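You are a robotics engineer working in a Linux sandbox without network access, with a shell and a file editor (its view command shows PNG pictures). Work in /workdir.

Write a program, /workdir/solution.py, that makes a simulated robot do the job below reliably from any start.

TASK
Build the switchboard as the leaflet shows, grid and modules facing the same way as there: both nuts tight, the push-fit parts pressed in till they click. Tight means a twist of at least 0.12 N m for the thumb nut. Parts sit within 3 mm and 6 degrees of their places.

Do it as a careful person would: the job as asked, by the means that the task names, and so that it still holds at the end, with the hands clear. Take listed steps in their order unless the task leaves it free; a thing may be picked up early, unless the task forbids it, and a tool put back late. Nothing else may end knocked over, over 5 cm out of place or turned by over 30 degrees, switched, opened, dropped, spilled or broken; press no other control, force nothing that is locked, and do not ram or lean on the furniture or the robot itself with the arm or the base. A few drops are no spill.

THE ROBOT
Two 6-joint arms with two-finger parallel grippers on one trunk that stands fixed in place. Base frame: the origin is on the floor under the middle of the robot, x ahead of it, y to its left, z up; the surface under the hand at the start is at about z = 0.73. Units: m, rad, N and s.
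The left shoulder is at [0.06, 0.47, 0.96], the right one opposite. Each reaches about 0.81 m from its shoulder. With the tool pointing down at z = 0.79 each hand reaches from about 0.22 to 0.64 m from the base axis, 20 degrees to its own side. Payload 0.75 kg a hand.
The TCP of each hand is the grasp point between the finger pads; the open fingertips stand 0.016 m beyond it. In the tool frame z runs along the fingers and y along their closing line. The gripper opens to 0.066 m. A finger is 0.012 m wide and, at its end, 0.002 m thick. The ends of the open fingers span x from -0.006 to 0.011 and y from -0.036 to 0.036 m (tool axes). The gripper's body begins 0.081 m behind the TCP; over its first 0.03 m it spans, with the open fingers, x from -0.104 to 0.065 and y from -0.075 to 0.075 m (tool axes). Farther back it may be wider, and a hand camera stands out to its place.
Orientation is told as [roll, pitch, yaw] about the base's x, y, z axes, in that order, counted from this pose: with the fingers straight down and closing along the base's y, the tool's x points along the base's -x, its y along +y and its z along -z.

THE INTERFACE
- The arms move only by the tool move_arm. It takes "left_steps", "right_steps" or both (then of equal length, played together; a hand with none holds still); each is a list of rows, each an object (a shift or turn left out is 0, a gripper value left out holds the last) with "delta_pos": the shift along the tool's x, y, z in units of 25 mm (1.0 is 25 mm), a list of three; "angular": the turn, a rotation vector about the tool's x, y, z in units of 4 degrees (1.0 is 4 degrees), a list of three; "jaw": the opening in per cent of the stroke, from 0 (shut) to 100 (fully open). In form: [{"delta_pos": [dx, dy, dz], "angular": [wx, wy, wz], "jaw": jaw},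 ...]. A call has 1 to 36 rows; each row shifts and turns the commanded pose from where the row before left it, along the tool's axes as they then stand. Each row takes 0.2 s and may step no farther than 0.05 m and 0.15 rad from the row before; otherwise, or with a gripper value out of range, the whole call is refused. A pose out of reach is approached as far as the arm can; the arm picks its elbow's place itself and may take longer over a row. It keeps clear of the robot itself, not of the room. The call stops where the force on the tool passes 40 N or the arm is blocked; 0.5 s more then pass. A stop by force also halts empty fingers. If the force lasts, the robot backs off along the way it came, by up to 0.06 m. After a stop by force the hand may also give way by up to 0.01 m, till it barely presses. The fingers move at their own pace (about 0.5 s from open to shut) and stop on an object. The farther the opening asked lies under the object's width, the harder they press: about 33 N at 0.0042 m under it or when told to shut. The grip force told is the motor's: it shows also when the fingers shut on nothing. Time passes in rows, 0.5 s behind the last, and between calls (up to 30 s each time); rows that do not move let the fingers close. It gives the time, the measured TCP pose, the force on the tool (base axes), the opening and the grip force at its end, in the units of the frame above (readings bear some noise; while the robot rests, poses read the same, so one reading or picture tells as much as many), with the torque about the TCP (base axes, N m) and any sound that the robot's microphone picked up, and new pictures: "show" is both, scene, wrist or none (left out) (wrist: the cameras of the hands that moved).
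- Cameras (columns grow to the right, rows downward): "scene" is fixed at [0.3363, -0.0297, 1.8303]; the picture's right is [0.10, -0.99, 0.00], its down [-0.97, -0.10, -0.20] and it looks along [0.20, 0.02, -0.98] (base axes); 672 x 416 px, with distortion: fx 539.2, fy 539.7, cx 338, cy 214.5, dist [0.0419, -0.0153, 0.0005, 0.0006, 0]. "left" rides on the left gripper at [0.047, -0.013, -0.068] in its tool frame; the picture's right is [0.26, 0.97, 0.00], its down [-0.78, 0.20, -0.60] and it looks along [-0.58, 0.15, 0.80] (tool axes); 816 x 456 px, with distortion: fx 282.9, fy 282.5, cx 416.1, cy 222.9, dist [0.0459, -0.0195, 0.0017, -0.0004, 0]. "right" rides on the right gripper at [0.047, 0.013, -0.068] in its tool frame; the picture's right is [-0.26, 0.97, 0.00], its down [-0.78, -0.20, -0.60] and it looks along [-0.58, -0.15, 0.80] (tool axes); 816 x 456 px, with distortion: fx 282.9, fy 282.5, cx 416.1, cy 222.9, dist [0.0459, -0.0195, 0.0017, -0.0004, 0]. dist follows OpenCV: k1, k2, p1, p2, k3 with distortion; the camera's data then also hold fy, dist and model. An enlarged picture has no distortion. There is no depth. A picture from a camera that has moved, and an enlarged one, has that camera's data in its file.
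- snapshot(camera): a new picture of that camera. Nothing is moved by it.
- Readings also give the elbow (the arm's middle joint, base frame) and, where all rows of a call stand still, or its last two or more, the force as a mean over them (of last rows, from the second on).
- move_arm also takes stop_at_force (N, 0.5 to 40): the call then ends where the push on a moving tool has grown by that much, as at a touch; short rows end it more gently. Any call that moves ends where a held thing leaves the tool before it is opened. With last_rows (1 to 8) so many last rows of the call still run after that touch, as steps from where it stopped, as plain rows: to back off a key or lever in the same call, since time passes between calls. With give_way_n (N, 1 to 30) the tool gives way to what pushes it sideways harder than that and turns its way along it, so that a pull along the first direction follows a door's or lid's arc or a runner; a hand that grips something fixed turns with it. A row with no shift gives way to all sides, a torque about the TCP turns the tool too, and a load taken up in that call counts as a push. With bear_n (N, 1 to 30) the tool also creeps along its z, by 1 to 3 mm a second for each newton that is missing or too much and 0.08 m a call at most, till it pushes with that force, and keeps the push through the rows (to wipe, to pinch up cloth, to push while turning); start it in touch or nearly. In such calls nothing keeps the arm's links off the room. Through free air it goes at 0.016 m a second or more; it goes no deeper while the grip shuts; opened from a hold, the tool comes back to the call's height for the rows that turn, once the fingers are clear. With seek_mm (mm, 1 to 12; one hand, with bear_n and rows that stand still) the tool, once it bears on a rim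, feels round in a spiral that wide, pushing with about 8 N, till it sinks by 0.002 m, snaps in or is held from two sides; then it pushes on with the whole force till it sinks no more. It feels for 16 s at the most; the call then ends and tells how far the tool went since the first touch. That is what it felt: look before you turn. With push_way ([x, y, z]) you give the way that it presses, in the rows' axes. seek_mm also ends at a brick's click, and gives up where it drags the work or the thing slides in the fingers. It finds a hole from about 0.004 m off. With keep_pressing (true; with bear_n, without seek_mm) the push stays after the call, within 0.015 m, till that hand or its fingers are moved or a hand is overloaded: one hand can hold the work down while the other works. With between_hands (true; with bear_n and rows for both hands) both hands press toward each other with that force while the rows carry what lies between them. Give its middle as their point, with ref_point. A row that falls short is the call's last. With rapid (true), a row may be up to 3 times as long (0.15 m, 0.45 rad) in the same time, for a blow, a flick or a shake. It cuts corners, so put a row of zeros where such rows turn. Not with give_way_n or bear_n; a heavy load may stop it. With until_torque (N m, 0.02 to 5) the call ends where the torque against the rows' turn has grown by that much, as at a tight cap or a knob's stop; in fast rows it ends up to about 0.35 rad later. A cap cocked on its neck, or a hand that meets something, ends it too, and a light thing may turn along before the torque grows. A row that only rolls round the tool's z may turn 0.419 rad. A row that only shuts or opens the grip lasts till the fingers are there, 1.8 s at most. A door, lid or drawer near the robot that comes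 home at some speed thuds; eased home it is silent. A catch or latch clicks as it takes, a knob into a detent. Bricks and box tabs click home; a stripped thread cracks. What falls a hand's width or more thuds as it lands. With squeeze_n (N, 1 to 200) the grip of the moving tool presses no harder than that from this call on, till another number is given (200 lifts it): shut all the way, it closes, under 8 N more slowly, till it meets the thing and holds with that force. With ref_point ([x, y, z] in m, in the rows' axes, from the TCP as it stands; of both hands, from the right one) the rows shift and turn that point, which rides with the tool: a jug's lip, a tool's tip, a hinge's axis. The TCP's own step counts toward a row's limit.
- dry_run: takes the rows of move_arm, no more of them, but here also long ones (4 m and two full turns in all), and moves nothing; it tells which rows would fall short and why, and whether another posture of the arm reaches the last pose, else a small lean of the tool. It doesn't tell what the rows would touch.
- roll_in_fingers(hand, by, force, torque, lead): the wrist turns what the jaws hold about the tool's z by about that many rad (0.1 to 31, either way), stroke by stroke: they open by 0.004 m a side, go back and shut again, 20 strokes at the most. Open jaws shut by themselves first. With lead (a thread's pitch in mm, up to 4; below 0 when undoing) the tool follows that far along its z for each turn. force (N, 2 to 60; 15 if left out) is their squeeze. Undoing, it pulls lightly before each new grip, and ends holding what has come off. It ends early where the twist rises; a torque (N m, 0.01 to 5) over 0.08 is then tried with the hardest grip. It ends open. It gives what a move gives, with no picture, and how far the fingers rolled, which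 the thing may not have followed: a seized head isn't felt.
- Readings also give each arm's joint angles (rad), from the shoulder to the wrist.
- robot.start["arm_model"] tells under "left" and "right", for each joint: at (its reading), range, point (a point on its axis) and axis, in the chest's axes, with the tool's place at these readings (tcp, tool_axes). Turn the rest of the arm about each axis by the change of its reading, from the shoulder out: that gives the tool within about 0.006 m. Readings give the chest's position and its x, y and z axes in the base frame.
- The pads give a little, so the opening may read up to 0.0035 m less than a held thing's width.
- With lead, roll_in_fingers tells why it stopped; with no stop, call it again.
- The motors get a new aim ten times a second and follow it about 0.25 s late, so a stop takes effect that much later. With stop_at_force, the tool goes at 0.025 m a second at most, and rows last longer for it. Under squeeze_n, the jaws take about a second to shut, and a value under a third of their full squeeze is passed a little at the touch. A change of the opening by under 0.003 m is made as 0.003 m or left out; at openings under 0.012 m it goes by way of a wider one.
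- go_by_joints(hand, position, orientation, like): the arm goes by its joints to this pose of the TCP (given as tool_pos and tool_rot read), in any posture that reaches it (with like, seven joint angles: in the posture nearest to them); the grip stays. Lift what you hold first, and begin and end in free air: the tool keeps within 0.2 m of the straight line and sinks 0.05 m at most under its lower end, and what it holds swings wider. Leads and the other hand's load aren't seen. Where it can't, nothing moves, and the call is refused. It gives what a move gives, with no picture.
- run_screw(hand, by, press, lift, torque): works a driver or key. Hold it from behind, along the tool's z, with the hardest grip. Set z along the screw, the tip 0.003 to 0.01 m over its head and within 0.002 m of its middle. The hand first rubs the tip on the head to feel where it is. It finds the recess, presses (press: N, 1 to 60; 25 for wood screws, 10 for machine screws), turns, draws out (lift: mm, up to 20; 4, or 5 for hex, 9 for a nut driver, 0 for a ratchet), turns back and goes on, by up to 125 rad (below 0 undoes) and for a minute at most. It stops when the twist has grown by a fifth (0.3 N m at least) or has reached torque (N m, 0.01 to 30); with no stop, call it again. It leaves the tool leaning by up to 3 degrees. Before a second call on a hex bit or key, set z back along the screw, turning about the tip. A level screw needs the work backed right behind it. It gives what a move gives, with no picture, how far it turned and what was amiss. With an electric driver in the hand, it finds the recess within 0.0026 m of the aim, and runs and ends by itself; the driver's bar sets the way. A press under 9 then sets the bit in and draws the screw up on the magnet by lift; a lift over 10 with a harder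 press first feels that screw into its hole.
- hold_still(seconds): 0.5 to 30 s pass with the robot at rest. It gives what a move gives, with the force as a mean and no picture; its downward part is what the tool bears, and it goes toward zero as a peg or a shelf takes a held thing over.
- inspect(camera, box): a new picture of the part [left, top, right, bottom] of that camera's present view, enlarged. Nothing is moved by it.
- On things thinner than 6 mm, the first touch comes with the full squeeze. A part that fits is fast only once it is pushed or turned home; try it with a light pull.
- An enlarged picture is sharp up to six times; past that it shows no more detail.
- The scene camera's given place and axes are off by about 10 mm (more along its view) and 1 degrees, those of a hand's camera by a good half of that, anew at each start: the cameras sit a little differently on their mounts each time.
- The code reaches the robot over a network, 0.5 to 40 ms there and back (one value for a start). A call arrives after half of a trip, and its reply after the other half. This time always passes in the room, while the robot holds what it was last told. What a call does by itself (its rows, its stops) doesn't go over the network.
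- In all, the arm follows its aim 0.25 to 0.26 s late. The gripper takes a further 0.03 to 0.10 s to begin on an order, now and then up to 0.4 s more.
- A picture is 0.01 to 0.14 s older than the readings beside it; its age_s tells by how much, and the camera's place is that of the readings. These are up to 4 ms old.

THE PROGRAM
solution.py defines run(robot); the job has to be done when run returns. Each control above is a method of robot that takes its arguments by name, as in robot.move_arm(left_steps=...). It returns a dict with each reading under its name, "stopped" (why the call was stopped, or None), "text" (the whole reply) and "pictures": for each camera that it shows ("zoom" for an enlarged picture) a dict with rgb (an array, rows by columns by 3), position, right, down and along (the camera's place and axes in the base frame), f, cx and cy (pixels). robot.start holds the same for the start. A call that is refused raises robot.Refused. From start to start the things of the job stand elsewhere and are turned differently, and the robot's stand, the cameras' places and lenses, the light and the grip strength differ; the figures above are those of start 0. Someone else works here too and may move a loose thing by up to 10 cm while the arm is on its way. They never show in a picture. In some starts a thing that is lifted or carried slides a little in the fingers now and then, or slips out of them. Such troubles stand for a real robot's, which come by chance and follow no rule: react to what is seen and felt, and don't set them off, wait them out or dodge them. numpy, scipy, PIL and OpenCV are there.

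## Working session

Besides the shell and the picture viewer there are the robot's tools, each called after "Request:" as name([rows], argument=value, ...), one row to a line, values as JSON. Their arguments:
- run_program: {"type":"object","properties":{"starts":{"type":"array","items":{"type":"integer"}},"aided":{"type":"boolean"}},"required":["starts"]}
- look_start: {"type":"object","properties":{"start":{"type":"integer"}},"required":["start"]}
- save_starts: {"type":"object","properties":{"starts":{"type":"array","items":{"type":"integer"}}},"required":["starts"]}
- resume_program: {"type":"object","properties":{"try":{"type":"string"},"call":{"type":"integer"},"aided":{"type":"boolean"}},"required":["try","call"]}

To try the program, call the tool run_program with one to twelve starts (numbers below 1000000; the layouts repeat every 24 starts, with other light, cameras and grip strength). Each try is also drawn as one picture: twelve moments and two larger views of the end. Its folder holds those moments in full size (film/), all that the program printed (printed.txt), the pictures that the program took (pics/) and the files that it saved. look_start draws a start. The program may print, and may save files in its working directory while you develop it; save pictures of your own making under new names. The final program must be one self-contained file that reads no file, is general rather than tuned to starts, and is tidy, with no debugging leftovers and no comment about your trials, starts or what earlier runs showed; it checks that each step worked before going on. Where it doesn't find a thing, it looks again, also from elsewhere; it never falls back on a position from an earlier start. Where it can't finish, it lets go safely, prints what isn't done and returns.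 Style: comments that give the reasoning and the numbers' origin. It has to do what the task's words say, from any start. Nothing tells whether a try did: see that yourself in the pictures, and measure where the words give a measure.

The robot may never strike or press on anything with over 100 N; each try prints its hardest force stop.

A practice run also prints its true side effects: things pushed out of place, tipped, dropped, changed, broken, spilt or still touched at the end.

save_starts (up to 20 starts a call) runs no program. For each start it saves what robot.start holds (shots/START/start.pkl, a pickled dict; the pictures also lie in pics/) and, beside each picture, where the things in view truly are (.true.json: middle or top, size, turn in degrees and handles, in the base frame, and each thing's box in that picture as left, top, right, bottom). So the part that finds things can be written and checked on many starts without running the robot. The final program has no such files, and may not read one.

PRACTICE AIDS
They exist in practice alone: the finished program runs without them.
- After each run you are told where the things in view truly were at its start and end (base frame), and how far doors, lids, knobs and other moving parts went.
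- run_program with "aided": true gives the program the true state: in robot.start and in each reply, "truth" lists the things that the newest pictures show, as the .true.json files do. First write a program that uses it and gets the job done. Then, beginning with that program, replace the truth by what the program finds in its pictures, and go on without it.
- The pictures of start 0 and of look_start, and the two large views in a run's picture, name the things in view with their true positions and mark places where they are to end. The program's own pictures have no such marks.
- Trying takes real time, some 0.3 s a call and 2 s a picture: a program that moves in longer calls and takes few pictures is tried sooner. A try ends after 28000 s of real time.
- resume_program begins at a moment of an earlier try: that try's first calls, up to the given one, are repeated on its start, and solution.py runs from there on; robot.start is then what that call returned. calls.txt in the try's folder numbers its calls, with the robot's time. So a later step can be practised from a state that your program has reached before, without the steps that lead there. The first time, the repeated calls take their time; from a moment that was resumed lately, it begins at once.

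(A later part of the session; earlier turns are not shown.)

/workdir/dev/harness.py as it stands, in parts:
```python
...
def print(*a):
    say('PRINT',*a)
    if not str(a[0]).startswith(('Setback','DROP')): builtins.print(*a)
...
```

View /workdir/runs/050_start102/film.png

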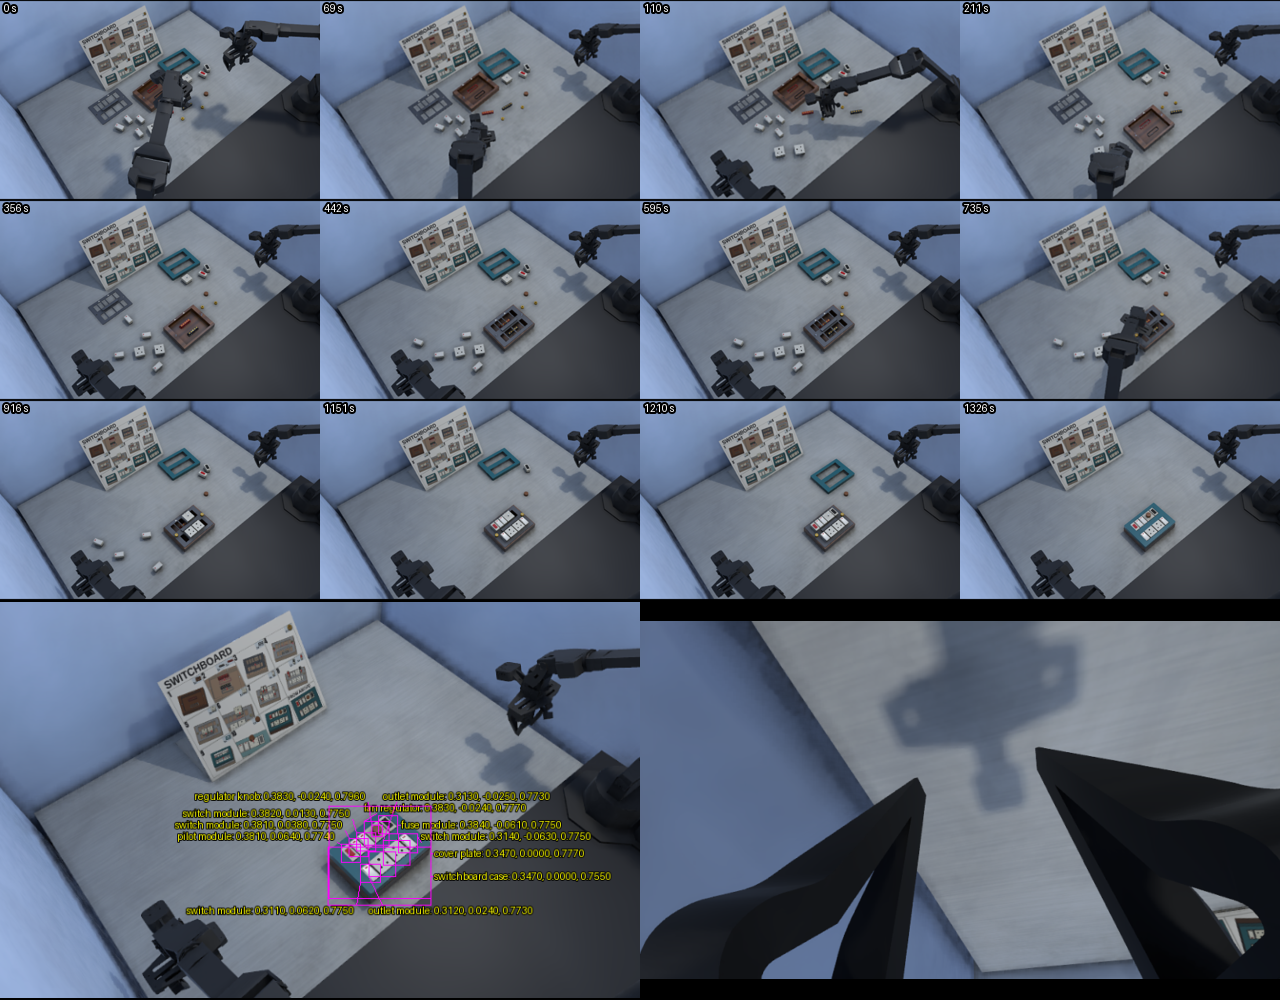

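```bash
cd /workdir && cp solution.py w/final050.py && cat > solution.py <<'EOF'
import numpy as np
def run(robot):
    s = robot.start
    print("heard:", s.get("heard"), "| stopped:", s.get("stopped"))
    side = min(("left", "right"), key=lambda h: s[f"{h}_finger_gap"] if s[f"{h}_grasp_force"] > 5 else 9)
    def show(tag, r):
        print(tag, r[f"{side}_tool_pos"], r[f"{side}_force"], r[f"{side}_finger_gap"], r.get("heard"), r.get("stopped"))
    def truth():
        r = robot.snapshot(camera=side)
        t = r.get("truth")
        t = t.get("things", t) if isinstance(t, dict) else t
        print([x for x in t if "knob" in str(x.get("name", "")) or "case" in str(x.get("name", ""))])
    show("start", s)
    truth()
    from scipy.spatial.transform import Rotation
    R = Rotation.from_euler("xyz", s[f"{side}_tool_rot"]).as_matrix() @ np.diag([-1.0, 1, -1])
    up = (R.T @ [0, 0, 0.002] / 0.025).tolist()
    for k in range(14):
        r = robot.move_arm(**{f"{side}_steps": [{"delta_pos": up}]})
        show(f"pull {k}", r)
        if k % 3 == 2 or r.get("heard"):
            truth()
        if r.get("heard"):
            break
EOF
```

```text
(no output)
```

Request:
resume_program(try="050_start102", call=1302, aided=true)

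```text
start 102: the program ran to its end; ended at 1328 s after 19 calls; force stops 0; side effects: bd knob is still touched; picture: runs/051_start102/film.png
truly, at the start (base frame, m): switchboard case middle [0.628, -0.015, 0.755], turned -85.0 degrees; module grid middle [0.72, 0.224, 0.737], turned -88.0 degrees; red terminal bar middle [0.486, 0.022, 0.738], turned -118.0 degrees; black terminal bar middle [0.45, -0.08, 0.738], turned -96.0 degrees; thumb nut middle [0.411, -0.014, 0.735], turned -85.0 degrees; thumb nut middle [0.396, -0.139, 0.735], turned -93.0 degrees; pilot module middle [0.549, -0.287, 0.746], turned -72.0 degrees; switch module middle [0.482, 0.209, 0.747], turned -89.0 degrees; switch module middle [0.569, 0.264, 0.747], turned -64.0 degrees; fan regulator middle [0.581, -0.196, 0.749], turned -89.0 degrees; fuse module middle [0.566, -0.338, 0.746], turned -109.0 degrees; switch module middle [0.578, 0.205, 0.747], turned -87.0 degrees; outlet module middle [0.399, 0.266, 0.745], turned -116.0 degrees; outlet module middle [0.455, 0.142, 0.745], turned -101.0 degrees; switch module middle [0.539, 0.158, 0.747], turned -84.0 degrees; regulator knob middle [0.446, -0.214, 0.737], turned -85.0 degrees
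truly, at the end (base frame, m): switchboard case middle [0.347, 0.0, 0.755], turned -88.0 degrees; module grid middle [0.348, 0.001, 0.773], turned -88.0 degrees; red terminal bar middle [0.375, 0.0, 0.748], turned -88.0 degrees; black terminal bar middle [0.319, -0.001, 0.748], turned -88.0 degrees; thumb nut middle [0.349, -0.086, 0.775], turned -28.0 degrees; thumb nut middle [0.344, 0.086, 0.775], turned -32.0 degrees; pilot module middle [0.381, 0.064, 0.774], turned -88.0 degrees; switch module middle [0.381, 0.038, 0.775], turned -88.0 degrees; switch module middle [0.382, 0.013, 0.775], turned -89.0 degrees; fan regulator middle [0.383, -0.024, 0.777], turned -88.0 degrees; fuse module middle [0.384, -0.061, 0.775], turned -88.0 degrees; switch module middle [0.314, -0.063, 0.775], turned -89.0 degrees; outlet module middle [0.313, -0.025, 0.773], turned -88.0 degrees; outlet module middle [0.312, 0.024, 0.773], turned -88.0 degrees; switch module middle [0.311, 0.062, 0.775], turned -88.0 degrees; regulator knob middle [0.381, -0.026, 0.806], turned -53.0 degrees
e
start [0.3887, -0.0285, 0.8109] [-5.0, -6.2, 2.0] 0.0233 None None
[{'name': 'switchboard case', 'centre': [0.347, 0.0, 0.755], 'size': [0.204, 0.152, 0.051], 'yaw': -88.0, 'tilt': 0, 'foot_top_z': [0.73, 0.781]}, {'name': 'regulator knob', 'centre': [0.384, -0.024, 0.797], 'size': [0.025, 0.025, 0.014], 'yaw': -53.0, 'tilt': 5, 'foot_top_z': [0.788, 0.805]}]
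pull 0 [0.3886, -0.0286, 0.8109] [-3.7, -5.1, 1.6] 0.0233 None None
pull 1 [0.3886, -0.0287, 0.8114] [-3.3, -4.8, -0.2] 0.0233 None None
pull 2 [0.3889, -0.0282, 0.8123] [-2.9, -4.1, -0.1] 0.0233 None None
[{'name': 'switchboard case', 'centre': [0.347, 0.0, 0.755], 'size': [0.204, 0.152, 0.051], 'yaw': -88.0, 'tilt': 0, 'foot_top_z': [0.73, 0.781]}, {'name': 'regulator knob', 'centre': [0.384, -0.024, 0.799], 'size': [0.025, 0.025, 0.014], 'yaw': -53.0, 'tilt': 5, 'foot_top_z': [0.79, 0.807]}]
pull 3 [0.3885, -0.0287, 0.8124] [-2.5, -3.5, -1.0] 0.0233 None None
pull 4 [0.3886, -0.0288, 0.8137] [-3.6, -4.4, 0.0] 0.0233 None None
pull 5 [0.3883, -0.0287, 0.8145] [-1.8, -3.0, 0.0] 0.0233 None None
[{'name': 'switchboard case', 'centre': [0.347, 0.0, 0.755], 'size': [0.204, 0.152, 0.051], 'yaw': -88.0, 'tilt': 0, 'foot_top_z': [0.73, 0.781]}, {'name': 'regulator knob', 'centre': [0.383, -0.024, 0.801], 'size': [0.025, 0.025, 0.014], 'yaw': -53.0, 'tilt': 5, 'foot_top_z': [0.792, 0.809]}]
pull 6 [0.3883, -0.0287, 0.815] [-1.1, -3.1, -2.6] 0.0233 None None
pull 7 [0.3882, -0.029, 0.8156] [-1.4, -2.5, -0.8] 0.0233 None None
pull 8 [0.388, -0.0292, 0.816] [0.2, -1.2, -0.5] 0.0233 None None
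[{'name': 'switchboard case', 'centre': [0.347, 0.0, 0.755], 'size': [0.204, 0.152, 0.051], 'yaw': -88.0, 'tilt': 0, 'foot_top_z': [0.73, 0.781]}, {'name': 'regulator knob', 'centre': [0.383, -0.024, 0.802], 'size': [0.025, 0.025, 0.014], 'yaw': -53.0, 'tilt': 6, 'foot_top_z': [0.794, 0.811]}]
pull 9 [0.3877, -0.0293, 0.8162] [0.8, 0.3, 1.3] 0.0233 None None
pull 10 [0.3875, -0.0296, 0.8167] [0.7, -0.7, -0.9] 0.0233 None None
pull 11 [0.3874, -0.0301, 0.8173] [-0.3, -0.5, 1.0] 0.0233 None None
[{'name': 'switchboard case', 'centre': [0.347, 0.0, 0.755], 'size': [0.204, 0.152, 0.051], 'yaw': -88.0, 'tilt': 0, 'foot_top_z': [0.73, 0.781]}, {'name': 'regulator knob', 'centre': [0.382, -0.026, 0.803], 'size': [0.025, 0.025, 0.014], 'yaw': -53.0, 'tilt': 6, 'foot_top_z': [0.795, 0.812]}]
pull 12 [0.3868, -0.0307, 0.8182] [-1.5, -1.0, -1.2] 0.0233 None None
pull 13 [0.3864, -0.0311, 0.8193] [-1.6, -3.2, -1.2] 0.0233 None None
```

```bash
cd /workdir && cp solution.py w/probe_knob.py && cp w/final050.py solution.py && cmp solution.py runs/050_start107/solution.py && cmp <(cat src/*.py) solution.py && echo restored
```

```text
restored
```

```bash
cd /workdir && head -5 runs/051_start102/printed.txt | cut -c1-300; head -5 runs/051_start102/calls.txt; tail -22 runs/051_start102/calls.txt; ls runs/050_start102/pics | tail -24; cat mk.sh; cat dev/full.py; ls dev
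```

```text
heard: None | stopped: None
start [0.3887, -0.0285, 0.8109] [-5.0, -6.2, 2.0] 0.0233 None None
[{'name': 'switchboard case', 'centre': [0.347, 0.0, 0.755], 'size': [0.204, 0.152, 0.051], 'yaw': -88.0, 'tilt': 0, 'foot_top_z': [0.73, 0.781]}, {'name': 'regulator knob', 'centre': [0.384, -0.024, 0.797], 'size': [0.025, 0.025, 0.014], 'yaw': -53.0, 'tilt': 5, 'foot_top_z': [0.788, 0.805]}]
pull 0 [0.3886, -0.0286, 0.8109] [-3.7, -5.1, 1.6] 0.0233 None None
pull 1 [0.3886, -0.0287, 0.8114] [-3.3, -4.8, -0.2] 0.0233 None None
1 0.8 s go_by_joints
2 1.5 s go_by_joints
3 5.0 s move_arm
4 8.0 s move_arm
5 8.0 s snapshot
1300 1316.5 s hold_still
1301 1316.5 s snapshot
1302 1317.7 s move_arm
1303 1317.7 s snapshot
1304 1318.7 s move_arm
1305 1319.4 s move_arm
1306 1320.1 s move_arm
1307 1320.1 s snapshot
1308 1320.9 s move_arm
1309 1321.6 s move_arm
1310 1322.3 s move_arm
1311 1322.3 s snapshot
1312 1323.0 s move_arm
1313 1323.8 s move_arm
1314 1324.5 s move_arm
1315 1324.5 s snapshot
1316 1325.2 s move_arm
1317 1325.9 s move_arm
1318 1326.6 s move_arm
1319 1326.6 s snapshot
1320 1327.4 s move_arm
1321 1328.1 s move_arm
967_left.json
967_left.png
971_left.json
971_left.png
975_left.json
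975_left.png
979_left.json
979_left.png
982_left.json
982_left.png
991_left.json
991_left.png
993_scene.json
993_scene.png
994_zoom.json
994_zoom.png
995_zoom.json
995_zoom.png
996_zoom.json
996_zoom.png
997_zoom.json
997_zoom.png
998_zoom.json
998_zoom.png
#!/bin/bash
# usage: mk.sh experiment.py
cat src/*.py dev/draw.py dev/harness.py $1 > solution.py && python -m py_compile solution.py && rm -rf __pycache__
import glob
def main(robot):
    if robot.start.get('t')==0:
        J=DEV.job=Builder(robot);J.prepare()
    else:
        J=resumed(robot)
        for a in J.arms:
            p=J.held(a)
            if p:
                try:
                    if J.insert(a,p): J.to_do.pop(0)
                except Setback as e: print('Setback',e);J.free_hands()
    J.build();J.retire();print('left to do',len(J.to_do))
base0.py
draw.py
e1.py
e2.py
full.py
geo.py
harness.py
kin0.py
```

```bash
cd /workdir && grep -h -i "heard" runs/04*/printed.txt | sed 's/[0-9.]\+/N/g' | sort | uniq -c | sort -rn | head -30
```

```text
(no output)
```

```bash
cd /workdir && cat dev/harness.py | head -120; grep -h -i "snap\b\|snaps\|pop" runs/04[3-6]*/printed.txt | sed 's/[-0-9.]\+/N/g' | grep -o "['\"]\?[a-zA-Z ,;]*\(snap\|pop\)[a-zA-Z ,;]*" | sort | uniq -c | sort -rn | head; ls runs/050_start102/pics | grep -E "^1(2[6-9]|3)[0-9]+_.*png"; sed -n 1225,1275p runs/050_start102/calls.txt | tr '\n' ';'
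cat > solution.py <<'EOF'
def run(robot):
    s = robot.start
    print("heard:", s.get("heard"), "| stopped:", s.get("stopped"), [k for k in s])
    print([l for l in s.get("text", "").split("\n") if "heard" in l or "snap" in l or "sound" in l])
    for side in "left", "right":
        t = robot.snapshot(camera=side).get("truth")
        t = t.get("things", t) if isinstance(t, dict) else t
        print(side, s[f"{side}_force"], [(x["name"], x["centre"], x["tilt"], x["foot_top_z"]) for x in t if any(k in x["name"] for k in ("knob", "regulator", "cover"))])
EOF
```

```text
# ---------------------------------------------------------------- development harness
import pickle, io, os, re, sys, time, builtins, traceback
np.set_printoptions(precision=2,suppress=True,linewidth=220)
class DEV:
    f=None;calls=0;t=0;job=None;truth=[];log=[];npic=0;loud=True
def say(*a):
    if DEV.f is None: DEV.f=open('out.txt','w')
    builtins.print('%4d %6.1f'%(DEV.calls,DEV.t),*a,file=DEV.f,flush=True)
def print(*a):
    say('PRINT',*a)
    if not str(a[0]).startswith(('Setback','DROP')): builtins.print(*a)
class Proxy:
    def __init__(s,robot): s.r=robot;s.start=robot.start;s.Refused=robot.Refused
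    def __getattr__(s,name):
        def call(**kw):
            DEV.calls+=1
            o=getattr(s.r,name)(**kw)
            DEV.t=o.get('t',DEV.t)
            if o.get('truth') and o.get('pictures'): DEV.truth=o['truth']
            if name not in('snapshot','inspect'):
                extra=[l for l in o['text'].split('\n') if l.strip() and not re.match(r'(left|right)(_| joints allow)|chest|head pan|t:|stops so far',l)]
                if o['stopped'] or name not in('move_arm','go_by_joints','hold_still') or extra or name=='move_arm' and len(kw)>1 or any('sound' in l or 'heard' in l for l in extra): say('   ',name,{k:v for k,v in kw.items() if 'steps' not in k and k not in('position','orientation','like')},'|',o['stopped'],'|',' / '.join(extra)[:400])
            return o
        return call
class Pk(pickle.Pickler):
    def persistent_id(s,o):
        if isinstance(o,Proxy): return 'robot'
        if isinstance(o,Picture): return 'none'
        if isinstance(o,type) and globals().get(o.__name__) is o and o.__module__==Pk.__module__: return 'c:'+o.__name__
        if isinstance(o,Shape): return 's:'+next((k for k,v in SHAPES.items() if v is o),'')
def checkpoint(tag):
    say('=====',tag)
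    with open('cp_%d.pkl'%DEV.calls,'wb') as f: Pk(f).dump(DEV.job)
def restore(path,robot):
    class U(pickle.Unpickler):
        def persistent_load(s,i): return robot if i=='robot' else None if i=='none' else globals()[i[2:]] if i[0]=='c' else SHAPES.get(i[2:])
    DEV.job=U(open(path,'rb')).load();DEV.calls=int(re.findall(r'cp_(\d+)',path)[0])
    for p in DEV.job.parts: p.__dict__.setdefault('shifts',0)
    for a in DEV.job.arms: a.tool.shape=finger_shape(round(a.gap,4))
    return DEV.job
def wrap_method(cls,name,after=None,before=None):
    f=getattr(cls,name)
    def g(self,*a,**k):
        b=before(self,*a,**k) if before else None
        r=f(self,*a,**k)
        if after: after(self,r,b,*a,**k)
        return r
    setattr(cls,name,g)
def _sent(arm,r,b,rows,*a,**k):
    tip=apply(arm.tool.T,TIP)
    if DEV.loud: say('  ',arm.side[0],'%2d'%len(rows),'tip',np.round((tip-[0,0,TABLE])*1e3,1),'err',np.round(twist_of(arm.tool.T@inv(arm.goal),tip)*U6,1),'F',arm.force,'Tz',arm.torque[2],'gap %.1f'%(arm.gap*1e3),'dq',np.round((arm.angles-arm.aim)*1e3).astype(int),'way',np.round(arm.way,1),'trim',np.round(arm.trim*1e3).astype(int))
    DEV.log.append(dict(call=DEV.calls,h=arm.side,command=arm.command,reading=arm.reading,aim=arm.aim,way=arm.way,trim=arm.trim.copy(),true=arm.angles,n=len(rows),F=arm.force))
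wrap_method(Arm,'send',_sent)
wrap_method(Arm,'land',lambda arm,r,b,T,*a,**k:say('   land',arm.side[0],'tip',np.round((apply(arm.tool.T,TIP)-[0,0,TABLE])*1e3,1),'miss',np.round(twist_of(arm.tool.T@inv(T),apply(T,TIP))*U6,1),'F',arm.force,'trim',np.round(arm.trim*U6,1),'dq',arm.angles))
def _learnt(chart,scores,T0,picture,camera,frames,hiding=()):
    say('   look',np.round(twist_of(camera.T@inv(T0),apply(T0,[0,0,.09]))*U6,1),' '.join('%s:%d'%(getattr(f,'kind','fingers')[:3],v*100) for f,v in scores.items()),*['HELD %s'%np.round(np.r_[f.local[:3,3],Rotation.from_matrix(DOWN@f.local[:3,:3]).as_euler('zyx')[::-1]]*U6,1) for f in frames if f.parent is camera.parent and f.parent is not None])
    cv2.imwrite('v%04d.jpg'%DEV.calls,picture.rgb.astype(np.uint8)[:,:,::-1],[cv2.IMWRITE_JPEG_QUALITY,96])
    DEV.log.append(dict(call=DEV.calls,pic={k:v for k,v in picture.__dict__.items() if k not in('rgb','blurs')},parts=[(getattr(f,'kind',None),f.T,scores.get(f)) for f in frames],tool=None if camera.parent is None else camera.parent.T,gap=next((a.gap for a in DEV.job.arms if a.camera is camera),None),truth=DEV.truth))
wrap_method(Chart,'learn',_learnt,lambda chart,picture,camera,*a:camera.T)
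def truth(kind=None):
    DEV.job.robot.snapshot(camera='scene')
    for t in DEV.truth:
        if kind and any(k in t['name'] for k in kind.split()): say('   TRUTH',t['name'],t['centre'],t.get('yaw'),t.get('tilt'),t.get('foot_top_z'))
def told(kind):
    for t in DEV.truth:
        if any(k in t['name'] for k in kind.split()): say('   TRUTH',t['name'],t['centre'],t.get('yaw'),t.get('tilt'),t.get('foot_top_z'))
def _announce(name):
    def before(self,*a,**k):
        d=lambda x: '%s@(%d,%d)'%(x.kind,*(x.p[:2]*1e3)) if isinstance(x,Part) else x.side if isinstance(x,Arm) else '%s c%.1f lean%d w%d'%(x.arm.side,x.cost,round(180-tilt_of(x.grasp.T)/DEG),x.grasp.width*1e3) if isinstance(x,Hold) else str(np.round(x[:3,3]*1e3)) if isinstance(x,np.ndarray) and x.shape==(4,4) else ''
        say('##',name,*map(d,a))
    return before
for _n in 'pick set_down pull_in survey calibrate insert press tighten free_hands examine'.split(): wrap_method(Builder,_n,None,_announce(_n))
wrap_method(Hands,'search',lambda s,r,b,*a:say('## search',b,'still lost',[p.kind for p in s.parts if p.lost]),lambda s,*a:[p.kind for p in s.parts if p.lost])
_tn=tumbled_near
def tumbled_near(picture,kind,place,bodies,hiding,seats):
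    t0=time.process_time();R=_tn(picture,kind,place,bodies,hiding,seats);r=tuple(max(R,key=lambda g:g.merit,default=(0,0,0,None))[1:]);DEV.npic+=1
    tr=[t for t in DEV.truth if short(t['name'])==kind and norm((t['centre']-place)[:2])<.05]
    say('   tumbled',DEV.npic,kind,np.round(place*1e3),'%d %d'%(r[0]*100,r[1]*100),*([np.round(apply(r[2],SHAPES[kind].middle)*1e3),'tilt %d'%(tilt_of(r[2])/DEG)] if r[2] is not None else []),'TRUE',[(t['centre'],t.get('tilt')) for t in tr],'%.0fs'%(time.process_time()-t0))
    d={k:v for k,v in picture.__dict__.items() if k!='blurs'};d['rgb']=d['rgb'].astype(np.uint8)
    name=lambda sh:next((k for k,v in SHAPES.items() if v is sh),'block' if sh is HAND_BLOCK else next((a.gap for a in DEV.job.arms if a.tool.shape is sh),None))
    pickle.dump(dict(pic=d,kind=kind,place=place,bodies=[(name(s),T) for s,T in bodies],hiding=[(name(s),T) for s,T in hiding],truth=tr,result=r),open('tn_%04d_%d.pkl'%(DEV.calls,DEV.npic),'wb'))
    return R
wrap_method(Builder,'adopt',lambda J,r,b,part,T,cam:say('   adopt',part.kind,np.round(apply(T,part.shape.middle)*1e3),'up',T[2,:3]) if DEV.calls>45 else 0)
def rel(J,part,seat):
    D=inv(J.case.T@seat)@part.T;say('   REL',np.round(np.r_[D[:3,3],turn_of(D)]*U6,1))
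def _rel(J,r,b,arm,part,*a):
    try: D=inv(J.home_of(part))@part.T
    except (StopIteration,TypeError): return
    if norm(D[:2,3])<.01: say('   REL',part.kind,np.round(np.r_[D[:3,3],Rotation.from_matrix(D[:3,:3]).as_euler('zyx')[::-1]]*U6,1))
wrap_method(Builder,'regard',_rel);wrap_method(Builder,'expect',_rel)
def _adv(J):
    if len(J.to_do)<=getattr(DEV,'until',-1): raise Enough
    if DEV.truth: truth();audit(J)
    checkpoint('advance %d %s'%(len(STEPS)-len(J.to_do),J.to_do[0][0]))
wrap_method(Builder,'advance',None,_adv)
wrap_method(Builder,'free_hands',lambda J,r,b:checkpoint('freed'))
wrap_method(Builder,'insert',None,lambda J,*a:checkpoint('insert'))
wrap_method(Builder,'withdraw',lambda J,r,b,arm,part,home:[say('   TRUTH',t['name'],t['centre'],t.get('yaw'),t.get('tilt'),t.get('foot_top_z')) for t in DEV.truth if short(t['name'])==part.kind and norm(t['centre']-part.p)<.03])
def audit(J):
    TR=[(short(t['name']),t) for t in DEV.truth if short(t['name']) in SHAPES];out=[]
    for p in J.known():
        c=[(norm(apply(p.T,p.shape.middle)-t['centre']),t) for k,t in TR if k==p.kind]
        if c:
            e,t=min(c,key=lambda c:c[0]);dy=0 if p.kind in ROUND else wrap(yaw_of(p.T)-t.get('yaw',0)*DEG)/DEG
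            if e>.012 or abs(dy)>3: out.append('%s %.0fmm %.0fdeg'%(p.kind,e*1e3,dy))
    say('   AUDIT',out)
def run(robot):
    DEV.truth=robot.start.get('truth',[]);t0=time.time()
    try: main(Proxy(robot))
    except Enough: print('enough')
    except Exception: say(traceback.format_exc());builtins.print(traceback.format_exc()[-120:])
    finally:
        if DEV.job is not None: checkpoint('end')
        pickle.dump(DEV.log,open('log.pkl','wb'));say('real %.0f s, cpu %.0f s'%(time.time()-t0,time.process_time()))
class Enough(Exception): pass
def resumed(robot):
    L=[l.split() for l in open('/workdir/w/resume.txt')]
    f,n=min(L,key=lambda l:abs(max(a.reply['t'] for a in restore(l[0],robot).arms)-robot.start['t']))
    J=restore(f,robot);DEV.until=len(J.to_do)-int(n);say('resumed',f);return J
1264_right.png
1266_right.png
1268_right.png
1272_right.png
1277_right.png
1280_left.png
130_zoom.png
131_zoom.png
1321_left.png
1323_scene.png
1324_zoom.png
1325_zoom.png
1327_right.png
1329_right.png
132_zoom.png
1334_right.png
1336_right.png
1338_right.png
133_zoom.png
1342_right.png
1346_right.png
1349_right.png
134_zoom.png
1355_right.png
135_zoom.png
138_right.png
1225 1236.7 s snapshot;1226 1237.7 s go_by_joints;1227 1238.9 s move_arm;1228 1240.4 s move_arm;1229 1241.3 s move_arm;1230 1241.4 s snapshot;1231 1245.6 s move_arm;1232 1250.3 s move_arm;1233 1250.3 s snapshot;1234 1251.3 s go_by_joints;1235 1252.3 s hold_still;1236 1253.1 s go_by_joints;1237 1253.9 s go_by_joints;1238 1254.9 s hold_still;1239 1255.7 s go_by_joints;1240 1256.4 s go_by_joints;1241 1257.4 s hold_still;1242 1258.2 s go_by_joints;1243 1259.0 s go_by_joints;1244 1260.0 s hold_still;1245 1260.7 s go_by_joints;1246 1261.8 s hold_still;1247 1268.1 s move_arm;1248 1268.8 s go_by_joints;1249 1269.6 s go_by_joints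;1250 1270.6 s hold_still;1251 1271.3 s go_by_joints;1252 1272.1 s go_by_joints;1253 1273.1 s hold_still;1254 1273.9 s go_by_joints;1255 1274.7 s go_by_joints;1256 1275.7 s hold_still;1257 1276.5 s go_by_joints;1258 1277.2 s go_by_joints;1259 1278.2 s hold_still;1260 1279.0 s go_by_joints;1261 1280.0 s hold_still;1262 1280.7 s move_arm;1263 1281.4 s move_arm;1264 1282.1 s move_arm;1265 1282.8 s move_arm;1266 1283.7 s move_arm;1267 1284.5 s move_arm;1268 1285.3 s go_by_joints;1269 1286.0 s move_arm;1270 1286.7 s move_arm;1271 1288.2 s move_arm;1272 1289.2 s move_arm;1273 1289.2 s snapshot;1274 1293.9 s move_arm;1275 1293.9 s snapshot;
```

Request:
resume_program(try="050_start102", call=1299, aided=true)

```text
start 102: the program ran to its end; ended at 1316 s after 2 calls; force stops 0; side effects: bd knob is still touched; picture: runs/052_start102/film.png
truly, at the start (base frame, m): switchboard case middle [0.628, -0.015, 0.755], turned -85.0 degrees; module grid middle [0.72, 0.224, 0.737], turned -88.0 degrees; red terminal bar middle [0.486, 0.022, 0.738], turned -118.0 degrees; black terminal bar middle [0.45, -0.08, 0.738], turned -96.0 degrees; thumb nut middle [0.411, -0.014, 0.735], turned -85.0 degrees; thumb nut middle [0.396, -0.139, 0.735], turned -93.0 degrees; pilot module middle [0.549, -0.287, 0.746], turned -72.0 degrees; switch module middle [0.482, 0.209, 0.747], turned -89.0 degrees; switch module middle [0.569, 0.264, 0.747], turned -64.0 degrees; fan regulator middle [0.581, -0.196, 0.749], turned -89.0 degrees; fuse module middle [0.566, -0.338, 0.746], turned -109.0 degrees; switch module middle [0.578, 0.205, 0.747], turned -87.0 degrees; outlet module middle [0.399, 0.266, 0.745], turned -116.0 degrees; outlet module middle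 [0.455, 0.142, 0.745], turned -101.0 degrees; switch module middle [0.539, 0.158, 0.747], turned -84.0 degrees; regulator knob middle [0.446, -0.214, 0.737], turned -85.0 degrees
truly, at the end (base frame, m): switchboard case middle [0.347, 0.0, 0.755], turned -88.0 degrees; module grid middle [0.348, 0.001, 0.773], turned -88.0 degrees; pilot module middle [0.381, 0.064, 0.774], turned -88.0 degrees; switch module middle [0.381, 0.038, 0.775], turned -88.0 degrees; switch module middle [0.382, 0.013, 0.775], turned -89.0 degrees; fan regulator middle [0.383, -0.024, 0.777], turned -88.0 degrees; fuse module middle [0.384, -0.061, 0.775], turned -88.0 degrees; switch module middle [0.314, -0.063, 0.775], turned -89.0 degrees; outlet module middle [0.313, -0.025, 0.773], turned -88.0 degrees; outlet module middle [0.312, 0.024, 0.773], turned -88.0 degrees; switch module middle [0.311, 0.062, 0.775], turned -88.0 degrees; regulator knob middle [0.384, -0.024, 0.799], turned -53.0 degrees; cover plate middle [0.347, 0.0, 0.777], turned -88.0 degrees
heard: pop, pop | stopped: None ['stopped', 'text', 't', 'left_tool_pos', 'left_tool_rot', 'left_force', 'left_torque', 'left_finger_gap', 'left_grasp_force', 'left_joint angles', 'left_elbow', 'right_tool_pos', 'right_tool_rot', 'right_force', 'right_torque', 'right_finger_gap', 'right_grasp_force', 'right_joint angles', 'right_elbow', 'chest position', 'chest axes', 'heard', 'truth', 'pictures', 'arm_model']
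['heard: pop, pop']
left [3.0, 0.1, -0.3] [('fan regulator', [0.383, -0.024, 0.777], 0, [0.758, 0.796]), ('regulator knob', [0.383, -0.024, 0.799], 4, [0.791, 0.807])]
right [-4.0, -4.4, 1.2] [('fan regulator', [0.383, -0.024, 0.777], 0, [0.758, 0.796]), ('regulator knob', [0.384, -0.024, 0.799], 4, [0.791, 0.807]), ('cover plate', [0.347, 0.0, 0.777], 0, [0.766, 0.787])]
```

Request:
resume_program(try="050_start101", call=1229, aided=true)

```text
start 101: the program ran to its end; ended at 1267 s after 2 calls; force stops 0; side effects: bd knob is still touched; picture: runs/053_start101/film.png
truly, at the start (base frame, m): switchboard case middle [0.636, -0.023, 0.755], turned -78.0 degrees; module grid middle [0.696, 0.213, 0.737], turned -94.0 degrees; red terminal bar middle [0.478, 0.041, 0.738], turned -129.0 degrees; black terminal bar middle [0.467, -0.039, 0.738], turned -65.0 degrees; thumb nut middle [0.434, -0.122, 0.735], turned -120.0 degrees; thumb nut middle [0.429, -0.159, 0.735], turned -66.0 degrees; pilot module middle [0.549, -0.255, 0.746], turned -95.0 degrees; switch module middle [0.615, 0.354, 0.747], turned -100.0 degrees; switch module middle [0.55, 0.257, 0.747], turned -67.0 degrees; fan regulator middle [0.544, -0.202, 0.749], turned -84.0 degrees; fuse module middle [0.546, -0.3, 0.746], turned -89.0 degrees; switch module middle [0.486, 0.111, 0.747], turned -79.0 degrees; outlet module middle [0.474, 0.301, 0.745], turned -56.0 degrees; outlet module middle [0.398, 0.19, 0.745], turned -102.0 degrees; switch module middle [0.551, 0.163, 0.747], turned -67.0 degrees; regulator knob middle [0.493, -0.284, 0.737], turned -107.0 degrees
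truly, at the end (base frame, m): switchboard case middle [0.352, -0.013, 0.755], turned -87.0 degrees; module grid middle [0.353, -0.012, 0.773], turned -87.0 degrees; pilot module middle [0.385, 0.052, 0.774], turned -87.0 degrees; switch module middle [0.321, -0.076, 0.775], turned -88.0 degrees; switch module middle [0.387, 0.001, 0.775], turned -87.0 degrees; fan regulator middle [0.389, -0.036, 0.777], turned -87.0 degrees; fuse module middle [0.391, -0.073, 0.775], turned -87.0 degrees; switch module middle [0.386, 0.027, 0.775], turned -87.0 degrees; outlet module middle [0.317, 0.011, 0.773], turned -87.0 degrees; outlet module middle [0.319, -0.038, 0.773], turned -88.0 degrees; switch module middle [0.315, 0.049, 0.775], turned -87.0 degrees; regulator knob middle [0.389, -0.036, 0.795], turned -75.0 degrees; cover plate middle [0.352, -0.013, 0.777], turned -87.0 degrees
heard: snap | stopped: None ['stopped', 'text', 't', 'left_tool_pos', 'left_tool_rot', 'left_force', 'left_torque', 'left_finger_gap', 'left_grasp_force', 'left_joint angles', 'left_elbow', 'right_tool_pos', 'right_tool_rot', 'right_force', 'right_torque', 'right_finger_gap', 'right_grasp_force', 'right_joint angles', 'right_elbow', "right joints allow a turn about the tool's z of", 'chest position', 'chest axes', 'heard', 'truth', 'pictures', 'arm_model']
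['heard: snap']
left [2.5, 0.6, -0.4] [('fan regulator', [0.389, -0.036, 0.777], 0, [0.758, 0.796]), ('regulator knob', [0.389, -0.036, 0.795], 1, [0.788, 0.803])]
right [1.2, 0.2, 18.5] [('fan regulator', [0.389, -0.036, 0.777], 0, [0.758, 0.796]), ('regulator knob', [0.389, -0.036, 0.795], 1, [0.788, 0.803]), ('cover plate', [0.352, -0.013, 0.777], 0, [0.766, 0.788])]
```

Request:
resume_program(try="050_start102", call=1307, aided=true)

```text
start 102: the program ran to its end; ended at 1322 s after 2 calls; force stops 0; side effects: none; picture: runs/054_start102/film.png
truly, at the start (base frame, m): switchboard case middle [0.628, -0.015, 0.755], turned -85.0 degrees; module grid middle [0.72, 0.224, 0.737], turned -88.0 degrees; red terminal bar middle [0.486, 0.022, 0.738], turned -118.0 degrees; black terminal bar middle [0.45, -0.08, 0.738], turned -96.0 degrees; thumb nut middle [0.411, -0.014, 0.735], turned -85.0 degrees; thumb nut middle [0.396, -0.139, 0.735], turned -93.0 degrees; pilot module middle [0.549, -0.287, 0.746], turned -72.0 degrees; switch module middle [0.482, 0.209, 0.747], turned -89.0 degrees; switch module middle [0.569, 0.264, 0.747], turned -64.0 degrees; fan regulator middle [0.581, -0.196, 0.749], turned -89.0 degrees; fuse module middle [0.566, -0.338, 0.746], turned -109.0 degrees; switch module middle [0.578, 0.205, 0.747], turned -87.0 degrees; outlet module middle [0.399, 0.266, 0.745], turned -116.0 degrees; outlet module middle [0.455, 0.142, 0.745], turned -101.0 degrees; switch module middle [0.539, 0.158, 0.747], turned -84.0 degrees; regulator knob middle [0.446, -0.214, 0.737], turned -85.0 degrees
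truly, at the end (base frame, m): switchboard case middle [0.347, 0.0, 0.755], turned -88.0 degrees; module grid middle [0.348, 0.001, 0.773], turned -88.0 degrees; pilot module middle [0.381, 0.064, 0.774], turned -88.0 degrees; switch module middle [0.381, 0.038, 0.775], turned -88.0 degrees; switch module middle [0.382, 0.013, 0.775], turned -89.0 degrees; fan regulator middle [0.383, -0.024, 0.777], turned -88.0 degrees; fuse module middle [0.384, -0.061, 0.775], turned -88.0 degrees; switch module middle [0.314, -0.063, 0.775], turned -89.0 degrees; outlet module middle [0.313, -0.025, 0.773], turned -88.0 degrees; outlet module middle [0.312, 0.024, 0.773], turned -88.0 degrees; switch module middle [0.311, 0.062, 0.775], turned -88.0 degrees; regulator knob middle [0.383, -0.024, 0.796], turned -52.0 degrees; cover plate middle [0.347, 0.0, 0.777], turned -88.0 degrees
heard: None | stopped: None ['stopped', 'text', 't', 'left_tool_pos', 'left_tool_rot', 'left_force', 'left_torque', 'left_finger_gap', 'left_grasp_force', 'left_joint angles', 'left_elbow', 'right_tool_pos', 'right_tool_rot', 'right_force', 'right_torque', 'right_finger_gap', 'right_grasp_force', 'right_joint angles', 'right_elbow', 'chest position', 'chest axes', 'taken', 'truth', 'pictures', 'arm_model']
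[]
left [3.2, 0.4, -0.5] [('fan regulator', [0.383, -0.024, 0.777], 0, [0.758, 0.796]), ('regulator knob', [0.383, -0.024, 0.796], 0, [0.789, 0.803]), ('cover plate', [0.347, 0.0, 0.777], 0, [0.766, 0.787])]
right [2.2, 3.4, -1.0] [('fan regulator', [0.383, -0.024, 0.777], 0, [0.758, 0.796]), ('regulator knob', [0.383, -0.024, 0.796], 0, [0.789, 0.803]), ('cover plate', [0.347, 0.0, 0.777], 0, [0.766, 0.787])]
```

```bash
cd /workdir && cp solution.py w/probe_heard.py && cp w/final050.py solution.py && cmp <(cat src/*.py) solution.py && echo restored
```

```text
restored
```

```bash
cd /workdir && grep -h -o "heard: [a-z, ]*" runs/*/out.txt | sort | uniq -c | sort -rn; grep -n "heard:.*pop" runs/*/out.txt | cut -c1-200; cp w/probe_heard.py solution.py
```

```text
    587 heard: snap
      8 heard: pop
      4 heard: thud
runs/027_start28/out.txt:643:1286 1322.0     go_by_joints {'hand': 'right'} | None | heard: pop
runs/029_start39/out.txt:1216:1351 1358.8     move_arm {} | None | heard: pop
runs/034_start53/out.txt:1258:1219 1245.7     hold_still {'seconds': 0.5} | None | heard: pop
runs/038_start56/out.txt:1317:1302 1336.6     go_by_joints {'hand': 'right'} | None | heard: pop
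runs/038_start62/out.txt:1322:1311 1295.5     hold_still {'seconds': 0.5} | None | heard: pop
runs/042_start65/out.txt:1616:1513 1606.9     move_arm {} | None | heard: pop
runs/042_start67/out.txt:1376:1341 1367.4     go_by_joints {'hand': 'right'} | None | heard: pop
runs/048_start114/out.txt:17:1617 1712.6     go_by_joints {'hand': 'right'} | None | heard: pop
```

Request:
resume_program(try="050_start102", call=1300, aided=true)

```text
start 102: the program ran to its end; ended at 1317 s after 2 calls; force stops 0; side effects: bd knob is still touched; picture: runs/055_start102/film.png
truly, at the start (base frame, m): switchboard case middle [0.628, -0.015, 0.755], turned -85.0 degrees; module grid middle [0.72, 0.224, 0.737], turned -88.0 degrees; red terminal bar middle [0.486, 0.022, 0.738], turned -118.0 degrees; black terminal bar middle [0.45, -0.08, 0.738], turned -96.0 degrees; thumb nut middle [0.411, -0.014, 0.735], turned -85.0 degrees; thumb nut middle [0.396, -0.139, 0.735], turned -93.0 degrees; pilot module middle [0.549, -0.287, 0.746], turned -72.0 degrees; switch module middle [0.482, 0.209, 0.747], turned -89.0 degrees; switch module middle [0.569, 0.264, 0.747], turned -64.0 degrees; fan regulator middle [0.581, -0.196, 0.749], turned -89.0 degrees; fuse module middle [0.566, -0.338, 0.746], turned -109.0 degrees; switch module middle [0.578, 0.205, 0.747], turned -87.0 degrees; outlet module middle [0.399, 0.266, 0.745], turned -116.0 degrees; outlet module middle [0.455, 0.142, 0.745], turned -101.0 degrees; switch module middle [0.539, 0.158, 0.747], turned -84.0 degrees; regulator knob middle [0.446, -0.214, 0.737], turned -85.0 degrees
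truly, at the end (base frame, m): switchboard case middle [0.347, 0.0, 0.755], turned -88.0 degrees; module grid middle [0.348, 0.001, 0.773], turned -88.0 degrees; pilot module middle [0.381, 0.064, 0.774], turned -88.0 degrees; switch module middle [0.381, 0.038, 0.775], turned -88.0 degrees; switch module middle [0.382, 0.013, 0.775], turned -89.0 degrees; fan regulator middle [0.383, -0.024, 0.777], turned -88.0 degrees; fuse module middle [0.384, -0.061, 0.775], turned -88.0 degrees; switch module middle [0.314, -0.063, 0.775], turned -89.0 degrees; outlet module middle [0.313, -0.025, 0.773], turned -88.0 degrees; outlet module middle [0.312, 0.024, 0.773], turned -88.0 degrees; switch module middle [0.311, 0.062, 0.775], turned -88.0 degrees; regulator knob middle [0.384, -0.024, 0.799], turned -53.0 degrees; cover plate middle [0.347, 0.0, 0.777], turned -88.0 degrees
heard: snap | stopped: None ['stopped', 'text', 't', 'left_tool_pos', 'left_tool_rot', 'left_force', 'left_mean force', 'left_torque', 'left_finger_gap', 'left_grasp_force', 'left_joint angles', 'left_elbow', 'right_tool_pos', 'right_tool_rot', 'right_force', 'right_mean force', 'right_torque', 'right_finger_gap', 'right_grasp_force', 'right_joint angles', 'right_elbow', 'chest position', 'chest axes', 'heard', 'truth', 'pictures', 'arm_model']
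['heard: snap']
left [3.0, 0.1, -0.3] [('fan regulator', [0.383, -0.024, 0.777], 0, [0.758, 0.796]), ('regulator knob', [0.384, -0.024, 0.799], 4, [0.791, 0.807]), ('cover plate', [0.347, 0.0, 0.777], 0, [0.766, 0.787])]
right [-3.2, -5.2, -0.1] [('fan regulator', [0.383, -0.024, 0.777], 0, [0.758, 0.796]), ('regulator knob', [0.384, -0.024, 0.799], 4, [0.791, 0.807]), ('cover plate', [0.347, 0.0, 0.777], 0, [0.766, 0.787])]
```

```bash
cd /workdir && cp w/final050.py solution.py && cmp <(cat src/*.py) solution.py && echo restored
```

```text
restored
```

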